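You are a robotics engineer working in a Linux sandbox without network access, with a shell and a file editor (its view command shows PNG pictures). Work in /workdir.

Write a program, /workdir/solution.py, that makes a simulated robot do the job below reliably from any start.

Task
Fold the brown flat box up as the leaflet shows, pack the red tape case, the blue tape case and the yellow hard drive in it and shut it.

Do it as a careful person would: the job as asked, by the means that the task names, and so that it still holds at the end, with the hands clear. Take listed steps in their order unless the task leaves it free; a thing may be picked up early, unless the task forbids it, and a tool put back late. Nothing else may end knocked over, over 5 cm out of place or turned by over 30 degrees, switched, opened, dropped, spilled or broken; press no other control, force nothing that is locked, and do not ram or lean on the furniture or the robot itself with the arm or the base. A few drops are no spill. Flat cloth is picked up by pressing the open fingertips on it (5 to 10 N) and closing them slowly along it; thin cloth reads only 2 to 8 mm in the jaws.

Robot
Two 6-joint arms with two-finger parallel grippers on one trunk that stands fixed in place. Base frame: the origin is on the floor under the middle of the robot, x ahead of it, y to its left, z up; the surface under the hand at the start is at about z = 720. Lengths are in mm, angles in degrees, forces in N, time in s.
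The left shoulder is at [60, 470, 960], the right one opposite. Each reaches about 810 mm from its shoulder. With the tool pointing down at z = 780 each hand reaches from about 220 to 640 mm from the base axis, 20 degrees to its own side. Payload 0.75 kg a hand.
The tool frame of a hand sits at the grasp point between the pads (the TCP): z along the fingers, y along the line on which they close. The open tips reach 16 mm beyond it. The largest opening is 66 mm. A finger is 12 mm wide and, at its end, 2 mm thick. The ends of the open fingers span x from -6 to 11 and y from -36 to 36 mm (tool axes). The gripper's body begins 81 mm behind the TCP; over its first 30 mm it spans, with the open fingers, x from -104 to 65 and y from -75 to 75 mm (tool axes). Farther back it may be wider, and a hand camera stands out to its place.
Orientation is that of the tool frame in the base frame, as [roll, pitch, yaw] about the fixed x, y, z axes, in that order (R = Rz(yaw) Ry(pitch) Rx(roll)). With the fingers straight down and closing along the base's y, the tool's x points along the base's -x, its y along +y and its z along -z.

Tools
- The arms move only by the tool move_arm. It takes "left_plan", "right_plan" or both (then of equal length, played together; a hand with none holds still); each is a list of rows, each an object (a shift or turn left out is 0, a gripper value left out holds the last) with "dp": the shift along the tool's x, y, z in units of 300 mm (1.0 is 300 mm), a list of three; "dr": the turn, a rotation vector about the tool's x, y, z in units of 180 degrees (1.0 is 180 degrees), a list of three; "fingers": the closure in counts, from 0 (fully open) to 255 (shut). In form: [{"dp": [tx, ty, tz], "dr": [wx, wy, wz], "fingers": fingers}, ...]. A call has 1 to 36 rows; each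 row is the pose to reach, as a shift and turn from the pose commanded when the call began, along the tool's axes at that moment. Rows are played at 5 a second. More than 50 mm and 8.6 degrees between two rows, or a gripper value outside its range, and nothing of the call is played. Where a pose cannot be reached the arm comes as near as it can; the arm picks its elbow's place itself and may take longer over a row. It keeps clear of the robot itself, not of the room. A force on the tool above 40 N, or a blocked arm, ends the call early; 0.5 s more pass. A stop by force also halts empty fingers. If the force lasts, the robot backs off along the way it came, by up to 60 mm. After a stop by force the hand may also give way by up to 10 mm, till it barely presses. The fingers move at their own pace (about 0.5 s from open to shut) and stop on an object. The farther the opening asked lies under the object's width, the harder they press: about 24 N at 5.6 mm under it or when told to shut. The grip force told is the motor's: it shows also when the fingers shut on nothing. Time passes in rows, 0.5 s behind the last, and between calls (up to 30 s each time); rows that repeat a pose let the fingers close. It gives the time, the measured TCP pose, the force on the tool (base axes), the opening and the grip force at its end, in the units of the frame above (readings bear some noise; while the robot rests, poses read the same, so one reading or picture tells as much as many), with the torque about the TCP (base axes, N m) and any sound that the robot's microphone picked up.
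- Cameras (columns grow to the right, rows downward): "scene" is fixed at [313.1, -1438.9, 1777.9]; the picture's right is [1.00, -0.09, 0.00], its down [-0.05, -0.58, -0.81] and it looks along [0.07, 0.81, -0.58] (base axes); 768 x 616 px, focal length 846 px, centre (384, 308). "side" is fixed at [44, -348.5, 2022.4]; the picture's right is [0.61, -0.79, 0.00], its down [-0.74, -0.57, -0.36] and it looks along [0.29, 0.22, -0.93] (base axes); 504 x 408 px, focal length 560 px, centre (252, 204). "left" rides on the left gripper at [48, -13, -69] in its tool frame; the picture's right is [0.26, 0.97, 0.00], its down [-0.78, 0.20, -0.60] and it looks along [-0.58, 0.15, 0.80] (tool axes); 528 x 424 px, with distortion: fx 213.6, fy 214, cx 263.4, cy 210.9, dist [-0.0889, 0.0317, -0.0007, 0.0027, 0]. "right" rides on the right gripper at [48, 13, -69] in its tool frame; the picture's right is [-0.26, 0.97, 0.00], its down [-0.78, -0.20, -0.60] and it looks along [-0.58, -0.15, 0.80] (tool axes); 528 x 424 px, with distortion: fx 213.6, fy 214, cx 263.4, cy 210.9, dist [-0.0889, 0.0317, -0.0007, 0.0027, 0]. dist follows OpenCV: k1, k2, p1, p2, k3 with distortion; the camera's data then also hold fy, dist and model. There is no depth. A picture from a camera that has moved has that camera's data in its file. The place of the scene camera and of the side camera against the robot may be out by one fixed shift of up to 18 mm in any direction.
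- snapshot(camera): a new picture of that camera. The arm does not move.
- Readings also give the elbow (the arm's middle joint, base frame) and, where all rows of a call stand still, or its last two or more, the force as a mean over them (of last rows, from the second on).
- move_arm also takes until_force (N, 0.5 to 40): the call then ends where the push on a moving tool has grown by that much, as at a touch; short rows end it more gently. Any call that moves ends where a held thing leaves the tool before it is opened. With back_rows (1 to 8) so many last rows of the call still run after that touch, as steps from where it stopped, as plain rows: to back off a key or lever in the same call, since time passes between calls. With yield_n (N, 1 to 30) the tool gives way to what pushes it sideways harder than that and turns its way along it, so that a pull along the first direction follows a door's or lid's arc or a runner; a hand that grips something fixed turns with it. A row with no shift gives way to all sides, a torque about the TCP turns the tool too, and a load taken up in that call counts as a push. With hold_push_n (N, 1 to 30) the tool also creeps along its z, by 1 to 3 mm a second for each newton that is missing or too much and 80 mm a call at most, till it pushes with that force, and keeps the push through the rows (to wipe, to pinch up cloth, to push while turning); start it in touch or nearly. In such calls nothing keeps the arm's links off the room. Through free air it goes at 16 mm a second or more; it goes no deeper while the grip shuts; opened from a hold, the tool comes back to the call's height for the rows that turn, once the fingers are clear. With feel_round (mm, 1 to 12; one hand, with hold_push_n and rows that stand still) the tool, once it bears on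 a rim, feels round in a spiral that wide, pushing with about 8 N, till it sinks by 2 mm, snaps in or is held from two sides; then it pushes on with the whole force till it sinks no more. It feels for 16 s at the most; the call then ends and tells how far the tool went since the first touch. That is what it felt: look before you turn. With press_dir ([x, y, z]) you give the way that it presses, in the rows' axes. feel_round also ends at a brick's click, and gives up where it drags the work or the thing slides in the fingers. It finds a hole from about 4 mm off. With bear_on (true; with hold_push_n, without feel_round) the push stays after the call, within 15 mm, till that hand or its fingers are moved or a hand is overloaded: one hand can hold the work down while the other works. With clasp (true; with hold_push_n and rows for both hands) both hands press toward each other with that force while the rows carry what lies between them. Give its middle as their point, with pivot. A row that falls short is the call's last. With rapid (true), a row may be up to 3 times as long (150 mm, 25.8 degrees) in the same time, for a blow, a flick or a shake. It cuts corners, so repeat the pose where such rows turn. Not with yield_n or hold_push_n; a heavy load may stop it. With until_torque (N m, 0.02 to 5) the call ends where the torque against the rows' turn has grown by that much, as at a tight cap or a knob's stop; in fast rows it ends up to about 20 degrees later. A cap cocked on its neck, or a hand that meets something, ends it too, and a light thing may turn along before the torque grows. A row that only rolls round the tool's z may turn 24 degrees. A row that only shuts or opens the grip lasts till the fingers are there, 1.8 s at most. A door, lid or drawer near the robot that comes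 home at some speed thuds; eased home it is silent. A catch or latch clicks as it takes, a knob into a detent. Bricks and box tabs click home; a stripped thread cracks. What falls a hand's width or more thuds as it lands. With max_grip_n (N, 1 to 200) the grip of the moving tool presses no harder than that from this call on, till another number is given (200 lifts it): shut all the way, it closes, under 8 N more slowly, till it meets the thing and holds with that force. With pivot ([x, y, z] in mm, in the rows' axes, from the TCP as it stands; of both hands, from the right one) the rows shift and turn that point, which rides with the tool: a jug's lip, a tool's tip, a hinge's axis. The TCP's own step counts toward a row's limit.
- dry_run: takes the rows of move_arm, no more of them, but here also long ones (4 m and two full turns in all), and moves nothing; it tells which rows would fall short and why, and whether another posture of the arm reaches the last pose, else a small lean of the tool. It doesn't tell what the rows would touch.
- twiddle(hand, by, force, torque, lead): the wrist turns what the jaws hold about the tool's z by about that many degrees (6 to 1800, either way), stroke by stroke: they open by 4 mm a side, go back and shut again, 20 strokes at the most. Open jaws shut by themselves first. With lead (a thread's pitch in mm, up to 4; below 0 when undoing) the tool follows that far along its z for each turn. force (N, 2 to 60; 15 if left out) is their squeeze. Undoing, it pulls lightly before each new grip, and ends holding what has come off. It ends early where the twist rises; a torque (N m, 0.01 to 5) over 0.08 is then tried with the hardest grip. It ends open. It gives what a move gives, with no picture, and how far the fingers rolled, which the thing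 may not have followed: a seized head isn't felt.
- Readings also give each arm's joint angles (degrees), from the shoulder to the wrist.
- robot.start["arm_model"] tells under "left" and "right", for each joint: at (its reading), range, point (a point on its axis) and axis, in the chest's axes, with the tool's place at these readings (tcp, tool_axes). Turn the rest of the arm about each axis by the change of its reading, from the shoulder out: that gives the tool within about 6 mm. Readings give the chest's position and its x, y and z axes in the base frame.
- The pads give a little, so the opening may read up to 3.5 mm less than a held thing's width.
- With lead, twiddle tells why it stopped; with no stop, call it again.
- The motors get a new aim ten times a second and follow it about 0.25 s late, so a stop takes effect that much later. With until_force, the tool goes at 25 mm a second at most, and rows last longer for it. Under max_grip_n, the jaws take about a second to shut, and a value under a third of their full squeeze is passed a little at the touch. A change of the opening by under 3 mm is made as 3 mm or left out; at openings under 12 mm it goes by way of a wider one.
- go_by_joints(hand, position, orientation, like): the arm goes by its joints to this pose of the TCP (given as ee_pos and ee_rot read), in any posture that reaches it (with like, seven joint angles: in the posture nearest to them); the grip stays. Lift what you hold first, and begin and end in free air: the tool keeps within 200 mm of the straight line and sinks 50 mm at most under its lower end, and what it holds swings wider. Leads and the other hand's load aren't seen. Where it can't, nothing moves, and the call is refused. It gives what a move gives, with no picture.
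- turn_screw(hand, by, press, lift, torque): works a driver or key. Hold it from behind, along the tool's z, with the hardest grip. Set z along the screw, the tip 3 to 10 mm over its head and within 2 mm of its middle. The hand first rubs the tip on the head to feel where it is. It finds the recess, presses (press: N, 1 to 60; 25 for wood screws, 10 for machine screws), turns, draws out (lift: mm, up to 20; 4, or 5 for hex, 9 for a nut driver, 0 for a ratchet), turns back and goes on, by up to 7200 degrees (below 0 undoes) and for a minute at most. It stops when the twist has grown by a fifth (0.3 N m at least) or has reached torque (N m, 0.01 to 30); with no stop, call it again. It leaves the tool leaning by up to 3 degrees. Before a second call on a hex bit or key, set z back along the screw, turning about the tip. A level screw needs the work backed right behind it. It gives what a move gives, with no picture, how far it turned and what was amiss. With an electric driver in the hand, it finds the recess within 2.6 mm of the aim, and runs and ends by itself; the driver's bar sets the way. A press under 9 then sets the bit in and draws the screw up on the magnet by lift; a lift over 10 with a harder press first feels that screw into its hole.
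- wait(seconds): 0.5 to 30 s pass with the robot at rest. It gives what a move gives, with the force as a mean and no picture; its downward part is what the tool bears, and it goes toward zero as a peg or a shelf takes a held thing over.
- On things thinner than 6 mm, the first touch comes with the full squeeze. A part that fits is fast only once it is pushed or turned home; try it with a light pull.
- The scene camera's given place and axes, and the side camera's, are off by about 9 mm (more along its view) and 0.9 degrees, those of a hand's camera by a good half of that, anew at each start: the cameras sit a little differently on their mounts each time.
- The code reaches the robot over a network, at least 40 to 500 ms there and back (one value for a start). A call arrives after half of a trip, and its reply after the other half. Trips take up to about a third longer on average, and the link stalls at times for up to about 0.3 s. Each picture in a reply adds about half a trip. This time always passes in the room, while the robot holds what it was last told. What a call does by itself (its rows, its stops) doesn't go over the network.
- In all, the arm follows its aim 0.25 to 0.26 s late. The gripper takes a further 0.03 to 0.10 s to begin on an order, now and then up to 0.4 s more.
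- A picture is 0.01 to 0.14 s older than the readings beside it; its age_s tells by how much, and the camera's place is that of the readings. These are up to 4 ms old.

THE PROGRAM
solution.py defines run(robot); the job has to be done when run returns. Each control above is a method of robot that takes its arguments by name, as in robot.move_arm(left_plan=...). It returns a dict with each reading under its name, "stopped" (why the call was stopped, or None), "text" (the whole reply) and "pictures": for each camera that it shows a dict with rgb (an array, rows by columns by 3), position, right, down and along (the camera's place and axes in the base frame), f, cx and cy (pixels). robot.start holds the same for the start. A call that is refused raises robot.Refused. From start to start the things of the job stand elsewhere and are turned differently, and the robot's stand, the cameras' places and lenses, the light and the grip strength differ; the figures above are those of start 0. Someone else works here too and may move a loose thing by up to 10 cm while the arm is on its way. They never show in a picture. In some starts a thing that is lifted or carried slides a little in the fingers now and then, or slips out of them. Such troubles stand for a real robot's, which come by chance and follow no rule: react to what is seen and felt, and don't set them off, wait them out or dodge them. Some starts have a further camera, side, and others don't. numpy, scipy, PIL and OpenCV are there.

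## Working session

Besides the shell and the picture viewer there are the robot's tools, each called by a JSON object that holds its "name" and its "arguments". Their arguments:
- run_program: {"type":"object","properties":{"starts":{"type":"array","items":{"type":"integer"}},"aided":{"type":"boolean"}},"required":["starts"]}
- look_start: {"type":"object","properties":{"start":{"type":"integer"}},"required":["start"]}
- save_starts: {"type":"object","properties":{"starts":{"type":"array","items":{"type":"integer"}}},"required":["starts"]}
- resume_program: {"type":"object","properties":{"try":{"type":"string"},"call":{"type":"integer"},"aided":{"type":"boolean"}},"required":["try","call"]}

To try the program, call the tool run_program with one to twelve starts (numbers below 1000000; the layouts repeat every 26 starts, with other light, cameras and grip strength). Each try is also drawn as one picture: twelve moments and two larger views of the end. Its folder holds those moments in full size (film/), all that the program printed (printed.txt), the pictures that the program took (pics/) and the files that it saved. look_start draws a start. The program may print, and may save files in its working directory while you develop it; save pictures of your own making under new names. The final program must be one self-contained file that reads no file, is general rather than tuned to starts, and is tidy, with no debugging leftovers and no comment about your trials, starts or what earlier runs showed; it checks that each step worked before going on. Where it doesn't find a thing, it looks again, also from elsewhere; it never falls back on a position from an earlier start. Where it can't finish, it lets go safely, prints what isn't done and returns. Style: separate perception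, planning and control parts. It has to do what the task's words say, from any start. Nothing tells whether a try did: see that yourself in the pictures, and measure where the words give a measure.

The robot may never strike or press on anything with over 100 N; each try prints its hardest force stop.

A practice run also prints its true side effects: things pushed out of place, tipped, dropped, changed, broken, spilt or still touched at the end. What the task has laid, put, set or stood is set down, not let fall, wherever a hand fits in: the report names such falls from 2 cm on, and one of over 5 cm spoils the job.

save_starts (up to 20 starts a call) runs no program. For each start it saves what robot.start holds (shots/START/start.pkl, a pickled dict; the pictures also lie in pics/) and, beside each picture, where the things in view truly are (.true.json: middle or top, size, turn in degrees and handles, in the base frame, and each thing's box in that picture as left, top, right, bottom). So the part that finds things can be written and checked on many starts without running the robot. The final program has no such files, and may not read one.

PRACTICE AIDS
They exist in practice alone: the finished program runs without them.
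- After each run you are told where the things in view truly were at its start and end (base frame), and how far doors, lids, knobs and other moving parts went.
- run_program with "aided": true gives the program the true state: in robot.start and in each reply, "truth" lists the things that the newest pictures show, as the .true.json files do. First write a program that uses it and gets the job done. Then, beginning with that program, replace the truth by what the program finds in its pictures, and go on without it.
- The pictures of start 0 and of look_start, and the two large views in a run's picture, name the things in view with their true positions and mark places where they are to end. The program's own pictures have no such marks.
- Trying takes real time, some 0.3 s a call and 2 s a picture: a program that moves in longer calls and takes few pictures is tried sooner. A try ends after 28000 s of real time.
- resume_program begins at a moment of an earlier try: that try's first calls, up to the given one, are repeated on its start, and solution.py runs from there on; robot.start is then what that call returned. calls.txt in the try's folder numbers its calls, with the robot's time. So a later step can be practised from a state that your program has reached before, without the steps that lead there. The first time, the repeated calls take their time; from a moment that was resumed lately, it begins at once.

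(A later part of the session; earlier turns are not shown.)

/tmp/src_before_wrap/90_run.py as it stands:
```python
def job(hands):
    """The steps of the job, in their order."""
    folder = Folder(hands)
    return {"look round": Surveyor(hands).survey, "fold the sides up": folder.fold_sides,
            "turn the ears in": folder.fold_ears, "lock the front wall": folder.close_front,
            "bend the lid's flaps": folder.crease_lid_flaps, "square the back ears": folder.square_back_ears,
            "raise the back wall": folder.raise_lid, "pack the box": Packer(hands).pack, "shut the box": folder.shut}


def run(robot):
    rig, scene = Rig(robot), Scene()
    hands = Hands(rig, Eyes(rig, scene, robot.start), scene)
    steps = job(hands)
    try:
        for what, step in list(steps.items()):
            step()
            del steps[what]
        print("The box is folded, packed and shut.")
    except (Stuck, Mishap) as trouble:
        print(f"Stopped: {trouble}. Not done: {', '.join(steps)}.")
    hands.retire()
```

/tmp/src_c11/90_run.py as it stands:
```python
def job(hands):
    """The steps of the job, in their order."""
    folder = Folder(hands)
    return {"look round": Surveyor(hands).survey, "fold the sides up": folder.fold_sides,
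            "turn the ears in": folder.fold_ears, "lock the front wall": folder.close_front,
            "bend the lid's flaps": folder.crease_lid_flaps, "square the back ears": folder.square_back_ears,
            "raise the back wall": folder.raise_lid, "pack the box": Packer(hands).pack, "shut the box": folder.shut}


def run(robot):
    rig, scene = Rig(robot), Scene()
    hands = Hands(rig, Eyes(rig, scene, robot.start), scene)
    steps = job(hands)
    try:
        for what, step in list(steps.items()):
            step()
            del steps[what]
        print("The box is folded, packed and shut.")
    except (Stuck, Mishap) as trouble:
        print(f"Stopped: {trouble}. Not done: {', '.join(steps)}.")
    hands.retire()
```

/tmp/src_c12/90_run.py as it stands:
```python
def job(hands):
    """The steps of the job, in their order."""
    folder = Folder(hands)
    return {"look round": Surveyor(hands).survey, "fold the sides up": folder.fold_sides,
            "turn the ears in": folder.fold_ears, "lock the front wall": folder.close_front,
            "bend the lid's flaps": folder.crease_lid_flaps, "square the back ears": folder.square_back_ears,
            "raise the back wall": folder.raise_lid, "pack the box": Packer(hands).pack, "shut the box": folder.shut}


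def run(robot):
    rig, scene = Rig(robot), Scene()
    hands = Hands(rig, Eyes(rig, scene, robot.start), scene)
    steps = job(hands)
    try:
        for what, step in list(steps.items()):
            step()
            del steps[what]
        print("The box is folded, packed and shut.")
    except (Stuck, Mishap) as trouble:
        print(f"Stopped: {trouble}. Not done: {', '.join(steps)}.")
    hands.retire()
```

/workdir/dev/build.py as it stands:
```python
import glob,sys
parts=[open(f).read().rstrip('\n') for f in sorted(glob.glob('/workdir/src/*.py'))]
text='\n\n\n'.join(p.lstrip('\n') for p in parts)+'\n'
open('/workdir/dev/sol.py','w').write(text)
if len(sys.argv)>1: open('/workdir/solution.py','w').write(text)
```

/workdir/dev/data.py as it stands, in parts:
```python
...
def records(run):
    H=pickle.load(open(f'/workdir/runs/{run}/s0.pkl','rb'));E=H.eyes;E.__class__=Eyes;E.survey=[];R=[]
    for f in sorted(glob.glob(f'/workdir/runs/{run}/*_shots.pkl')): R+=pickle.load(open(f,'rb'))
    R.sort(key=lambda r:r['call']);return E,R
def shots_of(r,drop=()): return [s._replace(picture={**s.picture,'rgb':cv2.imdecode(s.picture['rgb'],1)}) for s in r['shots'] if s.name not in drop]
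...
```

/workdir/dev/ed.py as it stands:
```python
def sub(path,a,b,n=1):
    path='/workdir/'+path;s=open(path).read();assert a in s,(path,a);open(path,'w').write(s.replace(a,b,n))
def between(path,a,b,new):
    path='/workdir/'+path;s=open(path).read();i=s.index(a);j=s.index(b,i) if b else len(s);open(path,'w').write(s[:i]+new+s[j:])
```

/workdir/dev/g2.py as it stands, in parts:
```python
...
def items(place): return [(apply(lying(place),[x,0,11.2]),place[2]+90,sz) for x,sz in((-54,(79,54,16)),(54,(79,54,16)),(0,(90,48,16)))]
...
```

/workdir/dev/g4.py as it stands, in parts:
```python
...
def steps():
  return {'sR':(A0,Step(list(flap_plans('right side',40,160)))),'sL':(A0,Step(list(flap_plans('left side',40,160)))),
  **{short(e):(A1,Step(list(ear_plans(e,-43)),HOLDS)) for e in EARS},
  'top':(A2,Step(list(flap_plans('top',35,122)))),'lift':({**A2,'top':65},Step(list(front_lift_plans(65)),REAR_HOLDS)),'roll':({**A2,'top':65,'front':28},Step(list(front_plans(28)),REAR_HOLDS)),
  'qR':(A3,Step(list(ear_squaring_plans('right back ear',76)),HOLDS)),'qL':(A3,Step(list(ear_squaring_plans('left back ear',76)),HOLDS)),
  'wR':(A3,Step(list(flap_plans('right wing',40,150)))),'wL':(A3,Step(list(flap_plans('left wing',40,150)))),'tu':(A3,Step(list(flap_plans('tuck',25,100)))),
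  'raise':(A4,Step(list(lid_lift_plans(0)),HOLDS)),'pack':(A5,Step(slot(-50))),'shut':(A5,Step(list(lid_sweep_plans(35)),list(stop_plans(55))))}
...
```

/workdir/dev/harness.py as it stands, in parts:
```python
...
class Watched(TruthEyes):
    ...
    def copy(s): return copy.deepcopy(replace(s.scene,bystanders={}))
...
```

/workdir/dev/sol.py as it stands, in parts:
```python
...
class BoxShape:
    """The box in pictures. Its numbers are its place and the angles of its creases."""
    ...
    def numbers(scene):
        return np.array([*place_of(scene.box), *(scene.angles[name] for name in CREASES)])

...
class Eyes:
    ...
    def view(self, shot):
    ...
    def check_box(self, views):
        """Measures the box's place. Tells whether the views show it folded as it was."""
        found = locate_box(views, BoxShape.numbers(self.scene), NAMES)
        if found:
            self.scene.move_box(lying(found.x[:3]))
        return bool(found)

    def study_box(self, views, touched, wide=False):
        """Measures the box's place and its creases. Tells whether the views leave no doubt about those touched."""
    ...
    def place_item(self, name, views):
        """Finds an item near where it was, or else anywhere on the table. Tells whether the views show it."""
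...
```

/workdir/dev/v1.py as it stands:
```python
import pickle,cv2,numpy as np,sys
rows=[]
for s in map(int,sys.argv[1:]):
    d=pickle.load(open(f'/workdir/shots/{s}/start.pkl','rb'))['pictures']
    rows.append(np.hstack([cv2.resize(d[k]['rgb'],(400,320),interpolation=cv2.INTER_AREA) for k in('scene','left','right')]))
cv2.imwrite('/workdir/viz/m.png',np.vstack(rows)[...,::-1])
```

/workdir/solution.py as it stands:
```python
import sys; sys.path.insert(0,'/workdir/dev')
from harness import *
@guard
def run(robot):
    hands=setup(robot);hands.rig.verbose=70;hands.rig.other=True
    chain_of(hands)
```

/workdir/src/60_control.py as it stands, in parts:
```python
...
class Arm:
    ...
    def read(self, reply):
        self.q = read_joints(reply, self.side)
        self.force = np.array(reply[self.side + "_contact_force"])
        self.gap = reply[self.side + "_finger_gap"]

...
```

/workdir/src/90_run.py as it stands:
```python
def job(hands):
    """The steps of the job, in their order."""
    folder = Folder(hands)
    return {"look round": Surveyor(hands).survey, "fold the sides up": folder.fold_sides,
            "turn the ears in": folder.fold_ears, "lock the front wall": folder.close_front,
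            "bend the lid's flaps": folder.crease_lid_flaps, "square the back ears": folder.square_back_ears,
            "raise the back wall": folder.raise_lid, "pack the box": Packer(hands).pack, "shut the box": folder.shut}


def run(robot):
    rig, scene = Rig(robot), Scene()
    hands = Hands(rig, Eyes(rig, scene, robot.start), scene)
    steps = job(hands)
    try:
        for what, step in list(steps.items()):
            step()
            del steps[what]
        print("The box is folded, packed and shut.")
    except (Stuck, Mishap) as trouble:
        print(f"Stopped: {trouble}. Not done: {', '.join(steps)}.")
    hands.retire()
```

```bash
cd /workdir/dev; export OMP_NUM_THREADS=1 OPENBLAS_NUM_THREADS=1; python3 build.py; python3 lint.py; grep -n '.\{121,\}' ../src/*.py | cut -c1-170; cat data.py | head -30; cat ../src/10_geometry.py ../src/20_arms.py | grep -v '^$' | head -260
```

```text
unused ['run']
dups []
unused local strength {'rims'}
lines 3151 >120 0 >130 0 max 120
lambda assignments 18
from pv import *
import glob,multiprocessing as mp,os
def records(run):
    H=pickle.load(open(f'/workdir/runs/{run}/s0.pkl','rb'));E=H.eyes;E.__class__=Eyes;E.survey=[];R=[]
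    for f in sorted(glob.glob(f'/workdir/runs/{run}/*_shots.pkl')): R+=pickle.load(open(f,'rb'))
    R.sort(key=lambda r:r['call']);return E,R
def shots_of(r,drop=()): return [s._replace(picture={**s.picture,'rgb':cv2.imdecode(s.picture['rgb'],1)}) for s in r['shots'] if s.name not in drop]
def truth_x(r): return np.array([*place_of(r['box']),*(r['angles'].get(n,0) for n in CREASES)])
def draw(shot,view,x,col=(0,255,255),im=None,z=1,shape=None):
    if im is None: im=cv2.resize(rgb_of(shot,view),None,fx=z,fy=z)
    shape=shape or BoxShape();P=shape.poses(x);dots(im,shape.edges(P,view).drawn(view,P)[0],col,z);return im
RUNS=['057_start5']+['058_start%d'%n for n in (0,1,9,13,14,22)]+['059_start%d'%n for n in (1,5,6,7)]
COL={'left':(255,60,60),'right':(255,0,255),'scene':(60,120,255),'side':(0,200,0),'sum':(255,255,255)}
def curve(A,curves,mark,title,size=(220,130),span=None):
    im=np.zeros((size[1],size[0],3),'u1');X=lambda a:(np.asarray(a)-A[0])/(A[-1]-A[0])*(size[0]-8)+4
    cs={k:c-np.median(c) for k,c in curves.items()};hi=max(c.max() for c in cs.values())+1e-6;lo=max(min(c.min() for c in cs.values()),-hi*.6)
    cv2.line(im,(int(X(mark)),0),(int(X(mark)),size[1]),(120,120,0))
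    for k,c in cs.items(): cv2.polylines(im,[np.c_[X(A),np.clip(size[1]-4-(c-lo)/(hi-lo)*(size[1]-22),0,size[1]-1)].astype('i4')],False,COL[k],1,cv2.LINE_AA)
    cv2.putText(im,'%s %.0f'%(title,hi),(3,12),0,.4,(255,255,0));im[:,-1]=60;im[-1]=60;return im
# ======================================================================================================
# Models: geometry
# ======================================================================================================
TABLE = 720.0
UP = np.array([0.0, 0.0, 1.0])
def sin(angle):
    return np.sin(np.radians(angle))
def cos(angle):
    return np.cos(np.radians(angle))
def atan2(y, x):
    return np.degrees(np.arctan2(y, x))
def wrap(angle, period=360.0):
    return (angle + period / 2) % period - period / 2
def heading(angle):
    return np.array([cos(angle), sin(angle)])
def unit(v):
    return np.asarray(v, float) / np.linalg.norm(v)
def _turn(angle, i, j):
    R = np.zeros((*np.shape(angle), 3, 3))
    R[..., i, i] = R[..., j, j] = cos(angle)
    R[..., j, i] = sin(angle)
    R[..., i, j], R[..., 3 - i - j, 3 - i - j] = -R[..., j, i], 1
    return R
def rx(angle):
    return _turn(angle, 1, 2)
def ry(angle):
    return _turn(angle, 2, 0)
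def rz(angle):
    return _turn(angle, 0, 1)
def rotvec(R):
    return np.degrees(Rotation.from_matrix(R).as_rotvec())
def from_rotvec(v):
    return cv2.Rodrigues(np.radians(np.asarray(v, float)))[0]
def axes(z, y):
    """The rotation with this z axis and a y axis as near as can be to y."""
    z = unit(z)
    y = unit(y - z * (z @ y))
    return np.column_stack([np.cross(y, z), y, z])
def pose(p=(0, 0, 0), R=None):
    T = np.eye(4)
    T[:3, 3] = p
    if R is not None:
        T[:3, :3] = R
    return T
def inv(T):
    return pose(-T[:3, :3].T @ T[:3, 3], T[:3, :3].T)
def apply(T, points):
    return np.asarray(points, float) @ T[:3, :3].T + T[:3, 3]
def shift_of(x):
    """The pose for six numbers: a shift and a rotation vector."""
    return pose(x[:3], from_rotvec(x[3:6]))
def numbers_of(T):
    return np.concatenate([T[:3, 3], rotvec(T[:3, :3])])
def blend(A, B, t):
    return pose(A[:3, 3] + (B[:3, 3] - A[:3, 3]) * t, A[:3, :3] @ from_rotvec(rotvec(A[:3, :3].T @ B[:3, :3]) * t))
def apart(A, B):
    """Distance and angle between two poses."""
    cosine = (np.sum(A[:3, :3] * B[:3, :3]) - 1) / 2
    return np.linalg.norm(A[:3, 3] - B[:3, 3]), np.degrees(np.arccos(np.clip(cosine, -1, 1)))
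def raised(T, height):
    return pose(UP * height) @ T
def lying(place, z=TABLE):
    """The pose of something that lies level at a place (x, y, yaw)."""
    return pose([place[0], place[1], z], rz(place[2]))
def place_of(T):
    return np.array([T[0, 3], T[1, 3], atan2(T[1, 0], T[0, 0])])
def grid(xs, ys, zs):
    return np.array(list(itertools.product(xs, ys, zs)), float)
def inside(polygon, points):
    x, y = points[..., 0], points[..., 1]
    hit = np.zeros(x.shape, bool)
    for (x0, y0), (x1, y1) in zip(polygon, np.roll(polygon, -1, 0)):
        if y0 != y1:
            hit ^= ((y0 > y) != (y1 > y)) & (x < x0 + (y - y0) * (x1 - x0) / (y1 - y0))
    return hit
class Block(NamedTuple):
    """A cuboid: the pose of its middle and its half sizes."""
    pose: np.ndarray
    half: np.ndarray
    @property
    def corners(self):
        return apply(self.pose, grid(*[(-1, 1)] * 3) * self.half)
    def distance(self, points):
        x, y, z = np.moveaxis(np.abs((points - self.pose[:3, 3]) @ self.pose[:3, :3]) - self.half, -1, 0)
        outside = np.sqrt(np.maximum(x, 0) ** 2 + np.maximum(y, 0) ** 2 + np.maximum(z, 0) ** 2)
        return outside + np.minimum(np.maximum(np.maximum(x, y), z), 0)
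# ======================================================================================================
# Models: the arms
# ======================================================================================================
SIDES = ("left", "right")
OTHER = {"left": "right", "right": "left"}
MIRROR = {"left": -1.0, "right": 1.0}
SHOULDER = {side: np.array([60.0, -470.0 * MIRROR[side], 960.0]) for side in SIDES}
UPPER_ARM = np.array([60.0, 0.0, 300.0])
FOREARM, HAND = 300.0, 199.8
JOINT_RANGE = np.array([[-175, 175], [-104, 70], [2, 178], [-175, 175], [-105, 126], [-175, 175]], float)
STAND = Block(pose([-30, 0, 800]), np.array([212.0, 660.0, 32.0]))
OPEN = 66.0
TIP = np.array([2.5, 0.0, 16.0])        # midway between the fingertips, in the tool frame
DOWN = np.diag([-1.0, 1.0, -1.0])
def chain(side, q):
    """Elbow, wrist and the tool's orientation at these joint angles, or at several sets of them."""
    q, m = np.moveaxis(q, -1, 0), MIRROR[side]
    R = rz(m * q[0]) @ ry(q[1])
    elbow = SHOULDER[side] + R @ UPPER_ARM
    R = R @ ry(q[2])
    return elbow, elbow + R[..., 2] * FOREARM, R @ rz(m * q[3]) @ ry(q[4]) @ rz(m * q[5])
def tool_pose(side, q):
    _, wrist, R = chain(side, q)
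    return pose(wrist + R[:, 2] * HAND, R)
def solve_joints(side, T):
    """Joint angles for one tool pose or many, with the elbow up; NaN for those out of reach."""
    m = MIRROR[side]
    x, y, z = np.moveaxis(T[..., :3, 3] - T[..., :3, 2] * HAND - SHOULDER[side], -1, 0)
    upper, crook = np.linalg.norm(UPPER_ARM), atan2(UPPER_ARM[0], UPPER_ARM[2])
    c = (x * x + y * y + z * z - upper ** 2 - FOREARM ** 2) / (2 * upper * FOREARM)
    bend = np.degrees(np.arccos(np.where(np.abs(c) <= 1, c, np.nan)))
    q1, q3 = atan2(y, x), bend + crook
    q2 = atan2(np.hypot(x, y), z) - atan2(FOREARM * sin(bend), upper + FOREARM * c) - crook
    M = np.moveaxis(ry(-q2 - q3) @ rz(-q1) @ T[..., :3, :3], (-2, -1), (0, 1))
    q4, q5, q6 = atan2(M[1, 2], M[0, 2]), atan2(np.hypot(M[0, 2], M[1, 2]), M[2, 2]), atan2(M[2, 1], -M[2, 0])
    return np.stack([m * q1, q2, q3, m * q4, q5, m * q6], -1)
def flipped(q):
    """The other posture of the wrist that gives the same tool pose."""
    return wrap(q * [1, 1, 1, 1, -1, 1] + [0, 0, 0, 180, 0, 180])
def joints_for(side, T, near=None):
    """Joint angles for a tool pose, with the wrist nearest to 'near'; None out of reach."""
    q = solve_joints(side, T)
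    if np.isnan(q).any():
        return None
    if near is None:
        return q
    return near + min((wrap(q - near), wrap(flipped(q) - near)), key=lambda step: np.abs(step).sum())
def jacobian(side, q, point):
    """How far a point of the tool moves for a degree of each joint."""
    here = apply(tool_pose(side, q), point)
    return np.array([apply(tool_pose(side, q + step), point) - here for step in np.eye(6) * 1e-3]).T * 1e3
def tips_at(point, R):
    """The tool pose that has the middle between its fingertips at this point."""
    return pose(np.asarray(point, float) - R @ TIP, R)
def finger_outline(back):
    """Extent of a finger so far behind its tip: from and to along x, inner and outer face along y."""
    depths = [0, 66, 72, 88]
    return (np.interp(back, depths, [-3.5, -27, -19, -19]), np.interp(back, depths, [8.5, 29, 19, 19]),
            0.078 * back, min(1.6 + 0.42 * back, 26.0))
def _finger_skin():
    points = []
    for back in (0, 8, 16, 25, 34, 44, 55, 66, 88):
        low, high, inner, outer = finger_outline(back)
        points.append(grid((low, high), (inner, outer), [TIP[2] - back]))
    return np.vstack(points)
def _palm_skin(side):
    camera = grid((-13, 13), (-13, 13), (-10, 12)) + [52, 13 * MIRROR[side], -76]
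    return np.vstack([grid((-20, 20), np.linspace(-75, 75, 7), (-73, -100)), grid((-40, 28), (-24, 24), (-90, -135)),
                      grid((-65, -85, -105), (-23, 0, 23), (-100, -140)), grid([-116], (-23, 23), (-112, -125)),
                      grid((-28, 28), (-28, 28), (-165, -200, -225)), camera])
FINGER_SKIN = _finger_skin()
PALM_SKIN = {side: _palm_skin(side) for side in SIDES}
LINK_RADIUS = 38.0
def arm_solids(side, q, gap):
    """Sets of points whose hulls cover an arm in a picture: the two fingers first, then the palm and the links."""
    (elbow, wrist, _), T = chain(side, q), tool_pose(side, q)
    finger = np.vstack([FINGER_SKIN, grid((-30, 30), (8, 50), (-52, -75))]) + [0, gap / 2, 0]
    joints, cube = [SHOULDER[side] - 130 * UP, SHOULDER[side], elbow, wrist], grid(*[(-LINK_RADIUS, LINK_RADIUS)] * 3)
    return [apply(T, part) for part in (finger, finger * [1, -1, 1], PALM_SKIN[side])] + [
        np.vstack([a + cube, b + cube]) for a, b in zip(joints, joints[1:])]
def hand_skin(side, poses, gaps):
    """Points on the fingers and points on the palm of a hand, at all of some tool poses."""
    finger = FINGER_SKIN + np.multiply.outer(gaps, [[0, 0.5, 0]])
    return [(part @ poses[:, :3, :3].transpose(0, 2, 1) + poses[:, None, :3, 3]).reshape(-1, 3)
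            for part in (np.hstack([finger, finger * [1, -1, 1]]), PALM_SKIN[side])]
def link_points(side, way):
    """Points along the middle of the upper arm and the forearm, at all of some sets of joint angles."""
    elbow, wrist, _ = chain(side, way)
    spaced = lambda a, b, shares: (a + np.multiply.outer(shares, b - a)).reshape(-1, 3)
    return np.vstack([spaced(SHOULDER[side], elbow, np.arange(2, 7) / 6), spaced(elbow, wrist, np.arange(1, 9) / 8)])
def least_distance(points, others):
    """Between two sets of points, as far as it is under 100 mm."""
    near = lambda a, b: a[((a > b.min(0, initial=np.inf) - 100) & (a < b.max(0, initial=-np.inf) + 100)).all(1)]
    points = near(points, others)
    return cdist(points, near(others, points)).min(initial=100.0)
class ArmShape(NamedTuple):
    """Points on the skin of the fingers and of the palm, and points along the middle of the links."""
    fingers: np.ndarray
    palm: np.ndarray
    links: np.ndarray
    @classmethod
    def at(cls, side, way, gap):
        poses = np.array([tool_pose(side, q) for q in way])
        return cls(*hand_skin(side, poses, np.full(len(way), gap)), link_points(side, np.array(way)))
    @property
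    def hand(self):
        return np.vstack([self.fingers, self.palm])
    def links_distance(self, other):
        """The least distance between two arms, but for that between their hands."""
        return min(least_distance(self.links, other.hand), least_distance(other.links, self.hand),
                   least_distance(self.links, other.links) - LINK_RADIUS + 2) - LINK_RADIUS - 2
    def distance_to_arm(self, other):
        return min(self.links_distance(other), least_distance(self.hand, other.hand) - 4)
```

```bash
cd /workdir/dev; export OMP_NUM_THREADS=1 OPENBLAS_NUM_THREADS=1; mkdir -p /tmp/old; cp /tmp/sol_old.py /tmp/old/sol.py; cat > /tmp/reg.py <<'E'
import sys
if sys.argv[1]=='old': sys.path.insert(0,'/tmp/old')
import sol
from data import *
print(sol.__file__)
E,R=records('074_start73');by=E.scene.bystanders;out=[]
for r in R[::9]:
    S=copy.deepcopy(r['scene']);S.bystanders=by;E.scene=S;E.last_angles=dict(S.angles);V=[E.view(s) for s in shots_of(r)]
    ok={'check':lambda:E.check_box(V),'study':lambda:E.study_box(V,r['arg']),'item':lambda:E.place_item(r['arg'],V)}[r['kind']]()
    out.append(np.r_[ok,BoxShape.numbers(S),np.ravel([T for T in S.items.values()])].sum())
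print(np.array2string(np.array(out),precision=4))
E
PYTHONPATH=.:$PYTHONPATH python3 /tmp/reg.py old; PYTHONPATH=.:$PYTHONPATH python3 /tmp/reg.py new; cat /tmp/dryreal.txt | cut -c1-330
```

```text
/tmp/old/sol.py
[4524.9578 4449.3812 4645.0795 5143.6671 5291.6454 5332.0446 5612.1652 5808.5811 5538.9951 5222.6061 4675.3814 4324.5974]
/workdir/dev/sol.py
[4524.9578 4449.3812 4645.0795 5143.6671 5291.6454 5332.0446 5612.1652 5808.5811 5538.9951 5222.6061 4675.3814 4324.5974]
074_start61  0 ok sim 976 cpu 29 up: r>376,-47,188 r>361,-32,196| in: r>386,-33,180| wall: r>356,-15,164 r>326,0,156| flaps: l>386,0,188
074_start54  0 ok sim 999 cpu 50 up: r>420,-212,187| in: r>378,-198,171| wall: r>391,-135,139| flaps: r>436,-135,171| ears: r>357,-137,163| box: r>312,-62,187 r>342,-77,187
074_start72  0 ok sim 972 cpu 42 up: l>378,-31,164| in: r>387,-15,180| wall: l>356,-26,156 r>356,3,148| flaps: l>401,3,180
073_start64  0 ok sim 988 cpu 33 in: r>392,-212,167| wall: r>344,-164,135| flaps: r>419,-164,175| ears: r>324,-104,191| box: r>339,-104,183
```

```bash
cd /workdir/dev; cat > /tmp/e1.py <<'E'
from ed import *
sub('src/90_run.py','''            del steps[what]
''','''            del steps[what]
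            print(f"Done: {what}.")
''')
E
PYTHONPATH=.:$PYTHONPATH python3 /tmp/e1.py; for i in $(seq 56); do pgrep -f dryreal >/dev/null || break; sleep 10; done; tail -n +5 /tmp/dryreal.txt | cut -c1-400
```

```text
074_start82  0 ok sim 1101 cpu 99 in: r>413,-225,165 r>413,-195,181 r>398,-225,181| wall: BOARD [304. 175.] r>383,-145,141| flaps: r>428,-145,173| ears: r>363,-86,197 r>363,-86,189| box: r>363,-146,189 BOARD [304.  90.]
073_start55  0 ok sim 958 cpu 69 up: r>403,-98,165| in: r>397,-66,181| wall: r>367,-36,173 r>354,11,165| flaps: l>384,11,189
074_start68  0 ok sim 983 cpu 40 up: r>422,-73,172| in: r>388,-71,180| wall: r>373,-86,204 r>376,-47,188
074_start69  0 ok sim 979 cpu 103 up: r>416,-76,181 r>406,-77,165| in: r>396,-59,181| wall: r>381,-29,173 l>368,17,165| flaps: l>383,17,189
074_start70  0 ok sim 980 cpu 53 in: r>384,-199,171| wall: r>398,-135,139| flaps: r>458,-135,163| ears: r>394,-107,195
074_start73  0 ok sim 966 cpu 49 up: r>392,-150,183| in: r>366,-136,183| wall: r>337,-86,175| flaps: r>367,-86,191
074_start75  0 ok sim 1065 cpu 52 in: r>409,-155,174 r>364,-185,174| wall: r>408,-137,150 r>423,-137,142 r>408,-137,150| flaps: r>423,-137,174| ears: r>359,-93,198 r>359,-78,190
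074_start57  0 ok sim 1010 cpu 89 in: r>452,-210,154 r>392,-210,170 r>407,-210,178 r>392,-225,178| wall: r>317,-101,170| flaps: r>362,-101,194
073_start58  0 ok sim 1010 cpu 48 in: r>419,-186,171 r>389,-216,171| wall: r>388,-138,139| flaps: r>433,-138,171| ears: r>354,-139,163| box: r>309,-64,187 r>339,-79,187
073_start59  0 ok sim 998 cpu 48 up: r>391,-82,185 r>361,-82,177| in: r>382,-66,177| wall: r>337,-66,153 r>343,-100,185 r>343,-85,177| flaps: r>373,-85,193
073_start60  0 ok sim 966 cpu 55 up: r>422,-130,166| in: r>384,-128,182| wall: r>384,-63,182| flaps: r>384,-63,190
073_start62  0 ok sim 951 cpu 57 in: r>390,-82,182| wall: r>345,-97,198 r>348,-77,182| flaps: r>348,-77,198| ears: r>354,-86,190
073_start63  0 ok sim 981 cpu 85 in: r>383,-141,186| wall: r>369,-106,154| flaps: r>414,-106,178| ears: r>363,-79,194
073_start67  0 ok sim 1038 cpu 42 up: r>432,-175,173| in: r>391,-219,165| wall: r>343,-156,133| flaps: r>403,-156,181| ears: r>322,-113,197 r>352,-98,181| box: r>322,-83,181 r>337,-83,181
```

```bash
cd /workdir/dev; python3 build.py x; python3 lint.py; python3 -c "
import ast;ast.parse(open('/workdir/solution.py').read())"; mkdir -p /workdir/versions; cp /workdir/solution.py /workdir/versions/v1.py
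(nohup sh -c 'while true; do free -m | awk "/Mem/{print \$3}"; sleep 20; done' > /tmp/mem.txt 2>&1 &)
```

```text
unused ['run']
dups []
unused local strength {'rims'}
lines 3152 >120 0 >130 0 max 120
lambda assignments 18
```

{"name": "run_program", "arguments": {"starts": [104,117,118,123,126,128,129,113,106,108]}}

```text
start 104: the program ran to its end; ended at 1307 s after 948 calls; force stops 0; side effects: none; picture: runs/075_start104/film.png
truly, at the start (base frame, mm): brown flat box middle [446.0, -185.0, 721.0], turned 179.0 degrees; red tape case middle [406.0, 112.0, 740.0], turned 160.0 degrees; brown flat box inside top [446.0, -187.0, 723.0], turned 179.0 degrees; blue tape case middle [435.0, 192.0, 740.0], turned 160.0 degrees; yellow hard drive middle [465.0, 272.0, 740.0], turned 160.0 degrees; small work board middle [435.0, 192.0, 726.0], turned 160.0 degrees; brown flat box right side middle [322.0, -184.0, 721.0], turned to 0.0 degrees (shut 90.0, open 0.0); brown flat box right front ear middle [324.0, -84.0, 721.0], turned to -0.0 degrees (shut 90.0, open 0.0); brown flat box front wall middle [447.0, -87.0, 721.0], turned to -0.0 degrees (shut 90.0, open 0.0); brown flat box right back ear middle [322.0, -282.0, 721.0], turned to 0.0 degrees (shut 90.0, open 0.0); brown flat box back wall middle [445.0, -284.0, 721.0], turned to -0.0 degrees (shut 90.0, open 0.0); brown flat box wall top middle [447.0, -62.0, 721.0], turned to -0.0 degrees (shut 90.0, open 0.0); brown flat box inner wall middle [447.0, -38.0, 721.0], turned to 0.0 degrees (shut 90.0, open 0.0); brown flat box left side middle [569.0, -187.0, 721.0], turned to 0.0 degrees (shut 90.0, open 0.0); brown flat box left front ear middle [570.0, -86.0, 721.0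], turned to -0.0 degrees (shut 90.0, open 0.0); brown flat box right lid wing middle [330.0, -378.0, 721.0], turned to 0.0 degrees (shut 90.0, open 0.0)
truly, at the end (base frame, mm): brown flat box middle [387.0, -89.0, 721.0], turned -158.0 degrees; red tape case middle [334.0, -113.0, 731.0], turned 113.0 degrees; brown flat box inside top [387.0, -90.0, 723.0], turned -158.0 degrees; blue tape case middle [441.0, -74.0, 731.0], turned -69.0 degrees; yellow hard drive middle [390.0, -94.0, 731.0], turned -68.0 degrees; brown flat box right back ear middle [343.0, -186.0, 743.0], turned to 89.4 degrees (shut 90.0, open 0.0); red synthesiser plug middle [491.0, -514.0, 727.0], turned -90.0 degrees; brown flat box back wall middle [416.0, -161.0, 743.0], turned to 87.2 degrees (shut 90.0, open 0.0); small work board middle [435.0, 192.0, 726.0], turned 160.0 degrees; brown flat box right lid wing middle [299.0, -130.0, 745.0], turned to 90.5 degrees (shut 90.0, open 0.0); red synthesiser plug middle [491.0, -556.0, 727.0], turned -90.0 degrees; brown flat box right side middle [293.0, -127.0, 743.0], turned to 90.1 degrees (shut 90.0, open 0.0); blue synthesiser plug middle [491.0, -598.0, 727.0], turned -90.0 degrees; brown flat box lid middle [390.0, -95.0, 761.0], turned to 95.4 degrees (shut 90.0, open 0.0); blue synthesiser plug middle [491.0, -640.0, 727.0], turned -90.0 degrees; brown flat box left back ear middle [486.0, -128.0, 743.0], turned to 89.3 degrees (shut 90.0, open 0.0)
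truly, parts that move: brown flat box right side turns from 90 (shut) to 0 (open) degrees: 0 at the start, 0 to 157.9 on the way, 90.1 at the end; brown flat box right front ear turns from 90 (shut) to 0 (open) degrees: -0 at the start, -69.6 to 161.7 on the way, 89.6 at the end; brown flat box front wall turns from 90 (shut) to 0 (open) degrees: -0 at the start, -0.3 to 90.8 on the way, 89.3 at the end; brown flat box right back ear turns from 90 (shut) to 0 (open) degrees: 0 at the start, -69.6 to 163.7 on the way, 89.4 at the end; brown flat box back wall turns from 90 (shut) to 0 (open) degrees: -0 at the start, -0.6 to 90.6 on the way, 87.2 at the end; brown flat box wall top turns from 90 (shut) to 0 (open) degrees: -0 at the start, -0.2 to 121.2 on the way, 95 at the end; brown flat box inner wall turns from 90 (shut) to 0 (open) degrees: 0 at the start, -1.1 to 109.2 on the way, 84.1 at the end; brown flat box left side turns from 90 (shut) to 0 (open) degrees: 0 at the start, 0 to 142.2 on the way, 89.9 at the end
Done: look round.
Done: fold the sides up.
Done: turn the ears in.
lock the front wall: the inner wall stands across the jaws
Done: lock the front wall.
Done: bend the lid's flaps.
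Done: square the back ears.
Done: raise the back wall.
Done: pack the box.
Done: shut the box.
The box is folded, packed and shut.

start 117: the program ran to its end; ended at 1286 s after 847 calls; force stops 0; side effects: none; picture: runs/075_start117/film.png
truly, at the start (base frame, mm): brown flat box middle [444.0, -167.0, 721.0], turned -172.0 degrees; red tape case middle [473.0, 171.0, 740.0], turned 100.0 degrees; brown flat box inside top [444.0, -169.0, 723.0], turned -172.0 degrees; blue tape case middle [557.0, 186.0, 740.0], turned 100.0 degrees; yellow hard drive middle [640.0, 201.0, 740.0], turned 100.0 degrees; brown flat box right front ear middle [308.0, -86.0, 721.0], turned to -0.0 degrees (shut 90.0, open 0.0); brown flat box right side middle [322.0, -185.0, 721.0], turned to 0.0 degrees (shut 90.0, open 0.0); brown flat box front wall middle [430.0, -70.0, 721.0], turned to -0.0 degrees (shut 90.0, open 0.0); brown flat box wall top middle [427.0, -46.0, 721.0], turned to -0.0 degrees (shut 90.0, open 0.0); brown flat box inner wall middle [423.0, -21.0, 721.0], turned to 0.0 degrees (shut 90.0, open 0.0); small work board middle [557.0, 186.0, 726.0], turned 100.0 degrees; brown flat box right back ear middle [337.0, -282.0, 721.0], turned to 0.0 degrees (shut 90.0, open 0.0); brown flat box back wall middle [458.0, -265.0, 721.0], turned to -0.0 degrees (shut 90.0, open 0.0); brown flat box left front ear middle [552.0, -50.0, 721.0], turned to -0.0 degrees (shut 90.0, open 0.0); brown flat box left side middle [566.0, -150.0, 721.0], turned to 0.0 degrees (shut 90.0, open 0.0); brown flat box right lid wing middle [360.0, -376.0, 721.0], turned to 0.0 degrees (shut 90.0, open 0.0)
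truly, at the end (base frame, mm): brown flat box middle [391.0, -104.0, 721.0], turned -167.0 degrees; brown flat box inside top [391.0, -106.0, 723.0], turned -167.0 degrees; brown flat box right back ear middle [332.0, -193.0, 743.0], turned to 89.3 degrees (shut 90.0, open 0.0); red synthesiser plug middle [491.0, -514.0, 727.0], turned -90.0 degrees; brown flat box back wall middle [408.0, -180.0, 743.0], turned to 87.2 degrees (shut 90.0, open 0.0); red synthesiser plug middle [491.0, -556.0, 727.0], turned -90.0 degrees; brown flat box right lid wing middle [297.0, -131.0, 745.0], turned to 89.5 degrees (shut 90.0, open 0.0); brown flat box right side middle [292.0, -127.0, 743.0], turned to 89.7 degrees (shut 90.0, open 0.0); brown flat box lid middle [393.0, -111.0, 761.0], turned to 95.4 degrees (shut 90.0, open 0.0); blue synthesiser plug middle [491.0, -598.0, 727.0], turned -90.0 degrees; small work board middle [557.0, 186.0, 726.0], turned 100.0 degrees; brown flat box wall top middle [374.0, -32.0, 765.0], turned to 83.8 degrees (shut 90.0, open 0.0)
truly, parts that move: brown flat box right front ear turns from 90 (shut) to 0 (open) degrees: -0 at the start, -74.7 to 160.7 on the way, 89.5 at the end; brown flat box right side turns from 90 (shut) to 0 (open) degrees: 0 at the start, 0 to 159.4 on the way, 89.7 at the end; brown flat box front wall turns from 90 (shut) to 0 (open) degrees: -0 at the start, -0.3 to 90.4 on the way, 89.3 at the end; brown flat box wall top turns from 90 (shut) to 0 (open) degrees: -0 at the start, -0.1 to 117.4 on the way, 83.8 at the end; brown flat box inner wall turns from 90 (shut) to 0 (open) degrees: 0 at the start, -1.1 to 108 on the way, 95.3 at the end; brown flat box right back ear turns from 90 (shut) to 0 (open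) degrees: 0 at the start, -74.7 to 163.4 on the way, 89.3 at the end; brown flat box back wall turns from 90 (shut) to 0 (open) degrees: -0 at the start, -0.5 to 90.6 on the way, 87.2 at the end; brown flat box left front ear turns from 90 (shut) to 0 (open) degrees: -0 at the start, -25.3 to 161.4 on the way, 89.5 at the end
Done: look round.
Done: fold the sides up.
Done: turn the ears in.
Done: lock the front wall.
Done: bend the lid's flaps.
Done: square the back ears.
Done: raise the back wall.
Done: pack the box.
Done: shut the box.
The box is folded, packed and shut.

start 118: the program ran to its end; ended at 1533 s after 898 calls; force stops 0; side effects: none; picture: runs/075_start118/film.png
truly, at the start (base frame, mm): brown flat box middle [405.0, -250.0, 721.0], turned 150.0 degrees; red tape case middle [459.0, 49.0, 740.0], turned -118.0 degrees; brown flat box inside top [404.0, -252.0, 723.0], turned 150.0 degrees; blue tape case middle [384.0, 89.0, 740.0], turned -118.0 degrees; yellow hard drive middle [309.0, 128.0, 740.0], turned -118.0 degrees; brown flat box back wall middle [355.0, -335.0, 721.0], turned to -0.0 degrees (shut 90.0, open 0.0); brown flat box left side middle [511.0, -312.0, 721.0], turned to 0.0 degrees (shut 90.0, open 0.0); small work board middle [384.0, 89.0, 726.0], turned -118.0 degrees; brown flat box front wall middle [454.0, -165.0, 721.0], turned to -0.0 degrees (shut 90.0, open 0.0); brown flat box right side middle [298.0, -188.0, 721.0], turned to 0.0 degrees (shut 90.0, open 0.0); brown flat box left back ear middle [462.0, -396.0, 721.0], turned to 0.0 degrees (shut 90.0, open 0.0); brown flat box right back ear middle [250.0, -273.0, 721.0], turned to 0.0 degrees (shut 90.0, open 0.0); brown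 flat box wall top middle [467.0, -144.0, 721.0], turned to -0.0 degrees (shut 90.0, open 0.0); brown flat box lid middle [308.0, -415.0, 721.0], turned to 0.0 degrees (shut 90.0, open 0.0); brown flat box left front ear middle [562.0, -225.0, 721.0], turned to -0.0 degrees (shut 90.0, open 0.0); brown flat box inner wall middle [479.0, -123.0, 721.0], turned to 0.0 degrees (shut 90.0, open 0.0)
truly, at the end (base frame, mm): brown flat box middle [358.0, -160.0, 721.0], turned -154.0 degrees; red tape case middle [310.0, -187.0, 731.0], turned -63.0 degrees; brown flat box inside top [359.0, -161.0, 723.0], turned -154.0 degrees; blue tape case middle [405.0, -140.0, 731.0], turned -61.0 degrees; yellow hard drive middle [359.0, -163.0, 731.0], turned -62.0 degrees; brown flat box right back ear middle [320.0, -259.0, 743.0], turned to 89.3 degrees (shut 90.0, open 0.0); brown flat box back wall middle [392.0, -230.0, 743.0], turned to 87.2 degrees (shut 90.0, open 0.0); brown flat box right lid wing middle [274.0, -206.0, 745.0], turned to 93.2 degrees (shut 90.0, open 0.0); brown flat box right side middle [266.0, -204.0, 743.0], turned to 89.8 degrees (shut 90.0, open 0.0); brown flat box lid middle [361.0, -166.0, 761.0], turned to 95.4 degrees (shut 90.0, open 0.0); red synthesiser plug middle [441.0, -564.0, 727.0], turned -90.0 degrees; brown flat box left back ear middle [459.0, -193.0, 743.0], turned to 89.3 degrees (shut 90.0, open 0.0); red synthesiser plug middle [441.0, -606.0, 727.0], turned -90.0 degrees; brown flat box wall top middle [326.0, -93.0, 764.0], turned to 92.2 degrees (shut 90.0, open 0.0); brown flat box lid flap middle [330.0, -101.0, 741.0], turned to 82.3 degrees (shut 90.0, open 0.0); brown flat box inner wall middle [328.0, -96.0,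 743.0], turned to 88.4 degrees (shut 90.0, open 0.0)
truly, parts that move: brown flat box back wall turns from 90 (shut) to 0 (open) degrees: -0 at the start, -0.3 to 90.6 on the way, 87.2 at the end; brown flat box left side turns from 90 (shut) to 0 (open) degrees: 0 at the start, 0 to 145.1 on the way, 89.7 at the end; brown flat box front wall turns from 90 (shut) to 0 (open) degrees: -0 at the start, -0.5 to 90.5 on the way, 89.4 at the end; brown flat box right side turns from 90 (shut) to 0 (open) degrees: 0 at the start, 0 to 160.5 on the way, 89.8 at the end; brown flat box left back ear turns from 90 (shut) to 0 (open) degrees: 0 at the start, -23.1 to 164.6 on the way, 89.3 at the end; brown flat box right back ear turns from 90 (shut) to 0 (open) degrees: 0 at the start, -78.3 to 162.3 on the way, 89.3 at the end; brown flat box wall top turns from 90 (shut) to 0 (open) degrees: -0 at the start, -0.3 to 119 on the way, 92.2 at the end; brown flat box lid turns from 90 (shut) to 0 (open) degrees: 0 at the start, -0.2 to 95.6 on the way, 95.4 at the end
Done: look round.
Done: fold the sides up.
Done: turn the ears in.
Done: lock the front wall.
Done: bend the lid's flaps.
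Done: square the back ears.
Done: raise the back wall.
Done: pack the box.
Done: shut the box.
The box is folded, packed and shut.

start 123: the program ran to its end; ended at 1409 s after 1017 calls; force stops 1, the hardest at 40 N; side effects: none; picture: runs/075_start123/film.png
truly, at the start (base frame, mm): brown flat box middle [489.0, -257.0, 721.0], turned -169.0 degrees; red tape case middle [595.0, 71.0, 740.0], turned -92.0 degrees; brown flat box inside top [489.0, -259.0, 723.0], turned -169.0 degrees; blue tape case middle [510.0, 73.0, 740.0], turned -92.0 degrees; yellow hard drive middle [425.0, 76.0, 740.0], turned -92.0 degrees; brown flat box right front ear middle [349.0, -182.0, 721.0], turned to -0.0 degrees (shut 90.0, open 0.0); brown flat box right side middle [368.0, -281.0, 721.0], turned to 0.0 degrees (shut 90.0, open 0.0); small work board middle [510.0, 73.0, 726.0], turned -92.0 degrees; brown flat box front wall middle [470.0, -161.0, 721.0], turned to -0.0 degrees (shut 90.0, open 0.0); brown flat box wall top middle [465.0, -136.0, 721.0], turned to -0.0 degrees (shut 90.0, open 0.0); brown flat box inner wall middle [461.0, -112.0, 721.0], turned to 0.0 degrees (shut 90.0, open 0.0); brown flat box right back ear middle [387.0, -376.0, 721.0], turned to 0.0 degrees (shut 90.0, open 0.0); brown flat box back wall middle [508.0, -353.0, 721.0], turned to -0.0 degrees (shut 90.0, open 0.0); brown flat box left front ear middle [590.0, -135.0, 721.0], turned to -0.0 degrees (shut 90.0, open 0.0); brown flat box left side middle [610.0, -233.0, 721.0], turned to 0.0 degrees (shut 90.0, open 0.0); brown flat box right lid wing middle [415.0, -469.0, 721.0], turned to 0.0 degrees (shut 90.0, open 0.0)
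truly, at the end (base frame, mm): brown flat box middle [384.0, -122.0, 721.0], turned -157.0 degrees; red tape case middle [331.0, -149.0, 731.0], turned -68.0 degrees; brown flat box inside top [384.0, -124.0, 723.0], turned -157.0 degrees; blue tape case middle [438.0, -103.0, 731.0], turned -67.0 degrees; yellow hard drive middle [390.0, -125.0, 731.0], turned -67.0 degrees; brown flat box right back ear middle [341.0, -220.0, 743.0], turned to 89.3 degrees (shut 90.0, open 0.0); brown flat box back wall middle [414.0, -194.0, 743.0], turned to 87.2 degrees (shut 90.0, open 0.0); brown flat box right lid wing middle [296.0, -165.0, 745.0], turned to 90.0 degrees (shut 90.0, open 0.0); brown flat box right side middle [290.0, -162.0, 743.0], turned to 89.7 degrees (shut 90.0, open 0.0); brown flat box lid middle [386.0, -129.0, 761.0], turned to 95.4 degrees (shut 90.0, open 0.0); brown flat box left back ear middle [483.0, -160.0, 743.0], turned to 89.4 degrees (shut 90.0, open 0.0); red synthesiser plug middle [541.0, -564.0, 727.0], turned -90.0 degrees; red synthesiser plug middle [541.0, -606.0, 727.0], turned -90.0 degrees; brown flat box wall top middle [355.0, -55.0, 764.0], turned to 93.4 degrees (shut 90.0, open 0.0); brown flat box lid flap middle [358.0, -62.0, 741.0], turned to 83.4 degrees (shut 90.0, open 0.0); brown flat box inner wall middle [356.0, -58.0, 743.0], turned to 86.2 degrees (shut 90.0, open 0.0)
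truly, parts that move: brown flat box right front ear turns from 90 (shut) to 0 (open) degrees: -0 at the start, -72.3 to 161.7 on the way, 89.5 at the end; brown flat box right side turns from 90 (shut) to 0 (open) degrees: 0 at the start, 0 to 158.7 on the way, 89.7 at the end; brown flat box front wall turns from 90 (shut) to 0 (open) degrees: -0 at the start, -0.7 to 90.5 on the way, 89.4 at the end; brown flat box wall top turns from 90 (shut) to 0 (open) degrees: -0 at the start, -0.3 to 118.9 on the way, 93.4 at the end; brown flat box inner wall turns from 90 (shut) to 0 (open) degrees: 0 at the start, -1.2 to 108.5 on the way, 86.2 at the end; brown flat box right back ear turns from 90 (shut) to 0 (open) degrees: 0 at the start, -72.3 to 169.9 on the way, 89.3 at the end; brown flat box back wall turns from 90 (shut) to 0 (open) degrees: -0 at the start, -7.8 to 90.6 on the way, 87.2 at the end; brown flat box left front ear turns from 90 (shut) to 0 (open) degrees: -0 at the start, -73.1 to 162.2 on the way, 89.5 at the end
Done: look round.
Done: fold the sides up.
turn the right back ear in: a move ended early: stopped in row 4 (right hand): the force on the tool passed its limit at 40 N (the readings are from after the stop); the commanded pose is now the measured one
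Done: turn the ears in.
Done: lock the front wall.
Done: bend the lid's flaps.
Done: square the back ears.
Done: raise the back wall.
Done: pack the box.
Done: shut the box.
The box is folded, packed and shut.

start 126: the program ran to its end; ended at 1333 s after 926 calls; force stops 0; side effects: none; picture: runs/075_start126/film.png
truly, at the start (base frame, mm): brown flat box middle [468.0, -128.0, 721.0], turned -173.0 degrees; red tape case middle [394.0, 308.0, 740.0], turned 24.0 degrees; brown flat box inside top [468.0, -130.0, 723.0], turned -173.0 degrees; blue tape case middle [428.0, 230.0, 740.0], turned 24.0 degrees; yellow hard drive middle [462.0, 152.0, 740.0], turned 24.0 degrees; small work board middle [428.0, 230.0, 726.0], turned 24.0 degrees; brown flat box right side middle [345.0, -144.0, 721.0], turned to 0.0 degrees (shut 90.0, open 0.0); brown flat box right front ear middle [333.0, -44.0, 721.0], turned to -0.0 degrees (shut 90.0, open 0.0); brown flat box front wall middle [455.0, -30.0, 721.0], turned to -0.0 degrees (shut 90.0, open 0.0); brown flat box right back ear middle [358.0, -240.0, 721.0], turned to 0.0 degrees (shut 90.0, open 0.0); brown flat box wall top middle [452.0, -6.0, 721.0], turned to -0.0 degrees (shut 90.0, open 0.0); brown flat box inner wall middle [449.0, 18.0, 721.0], turned to 0.0 degrees (shut 90.0, open 0.0); brown flat box back wall middle [480.0, -225.0, 721.0], turned to -0.0 degrees (shut 90.0, open 0.0); brown flat box right lid wing middle [380.0, -335.0, 721.0], turned to 0.0 degrees (shut 90.0, open 0.0); brown flat box left side middle [590.0, -112.0, 721.0], turned to 0.0 degrees (shut 90.0, open 0.0); brown flat box left front ear middle [577.0, -13.0, 721.0], turned to -0.0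 degrees (shut 90.0, open 0.0)
truly, at the end (base frame, mm): brown flat box middle [382.0, -68.0, 721.0], turned -163.0 degrees; brown flat box inside top [382.0, -70.0, 723.0], turned -163.0 degrees; red synthesiser plug middle [491.0, -464.0, 727.0], turned -90.0 degrees; small work board middle [428.0, 230.0, 726.0], turned 24.0 degrees; brown flat box right back ear middle [330.0, -161.0, 743.0], turned to 89.3 degrees (shut 90.0, open 0.0); red synthesiser plug middle [491.0, -506.0, 727.0], turned -90.0 degrees; blue synthesiser plug middle [491.0, -548.0, 727.0], turned -90.0 degrees; brown flat box back wall middle [405.0, -142.0, 743.0], turned to 87.2 degrees (shut 90.0, open 0.0); blue synthesiser plug middle [491.0, -590.0, 727.0], turned -90.0 degrees; brown flat box right lid wing middle [291.0, -102.0, 745.0], turned to 90.2 degrees (shut 90.0, open 0.0); brown flat box right side middle [285.0, -98.0, 743.0], turned to 89.8 degrees (shut 90.0, open 0.0); yellow synthesiser plug middle [491.0, -632.0, 727.0], turned -90.0 degrees; brown flat box lid middle [384.0, -75.0, 761.0], turned to 95.4 degrees (shut 90.0, open 0.0); yellow synthesiser plug middle [491.0, -674.0, 727.0], turned -90.0 degrees; red synthesiser lead middle [630.0, -485.0, 723.0]
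truly, parts that move: brown flat box right side turns from 90 (shut) to 0 (open) degrees: 0 at the start, 0 to 159.4 on the way, 89.8 at the end; brown flat box right front ear turns from 90 (shut) to 0 (open) degrees: -0 at the start, -74.7 to 162 on the way, 89.5 at the end; brown flat box front wall turns from 90 (shut) to 0 (open) degrees: -0 at the start, -0.6 to 90.5 on the way, 89.4 at the end; brown flat box right back ear turns from 90 (shut) to 0 (open) degrees: 0 at the start, -74.6 to 163.7 on the way, 89.3 at the end; brown flat box wall top turns from 90 (shut) to 0 (open) degrees: -0 at the start, -0.3 to 120.6 on the way, 94.9 at the end; brown flat box inner wall turns from 90 (shut) to 0 (open) degrees: 0 at the start, -1.2 to 108.8 on the way, 84.2 at the end; brown flat box back wall turns from 90 (shut) to 0 (open) degrees: -0 at the start, -0.4 to 90.6 on the way, 87.2 at the end; brown flat box right lid wing turns from 90 (shut) to 0 (open) degrees: 0 at the start, 0 to 159.3 on the way, 90.2 at the end
Done: look round.
Done: fold the sides up.
Done: turn the ears in.
Done: lock the front wall.
Done: bend the lid's flaps.
Done: square the back ears.
Done: raise the back wall.
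Done: pack the box.
Done: shut the box.
The box is folded, packed and shut.

start 128: the program ran to its end; ended at 1242 s after 854 calls; force stops 0; side effects: none; picture: runs/075_start128/film.png
truly, at the start (base frame, mm): brown flat box middle [390.0, -127.0, 721.0], turned 151.0 degrees; red tape case middle [428.0, 146.0, 740.0], turned -109.0 degrees; brown flat box inside top [389.0, -129.0, 723.0], turned 151.0 degrees; blue tape case middle [347.0, 173.0, 740.0], turned -109.0 degrees; yellow hard drive middle [267.0, 201.0, 740.0], turned -109.0 degrees; small work board middle [347.0, 173.0, 726.0], turned -109.0 degrees; brown flat box right side middle [282.0, -68.0, 721.0], turned to 0.0 degrees (shut 90.0, open 0.0); brown flat box back wall middle [342.0, -213.0, 721.0], turned to -0.0 degrees (shut 90.0, open 0.0); brown flat box right front ear middle [331.0, 20.0, 721.0], turned to -0.0 degrees (shut 90.0, open 0.0); brown flat box right back ear middle [235.0, -153.0, 721.0], turned to 0.0 degrees (shut 90.0, open 0.0); brown flat box front wall middle [437.0, -41.0, 721.0], turned to -0.0 degrees (shut 90.0, open 0.0); brown flat box wall top middle [449.0, -19.0, 721.0], turned to -0.0 degrees (shut 90.0, open 0.0); brown flat box inner wall middle [461.0, 2.0, 721.0], turned to 0.0 degrees (shut 90.0, open 0.0); brown flat box left side middle [498.0, -187.0, 721.0], turned to 0.0 degrees (shut 90.0, open 0.0); brown flat box lid middle [297.0, -295.0, 721.0], turned to 0.0 degrees (shut 90.0, open 0.0); brown flat box right lid wing middle [197.0, -242.0, 721.0], turned to 0.0 degrees (shut 90.0, open 0.0)
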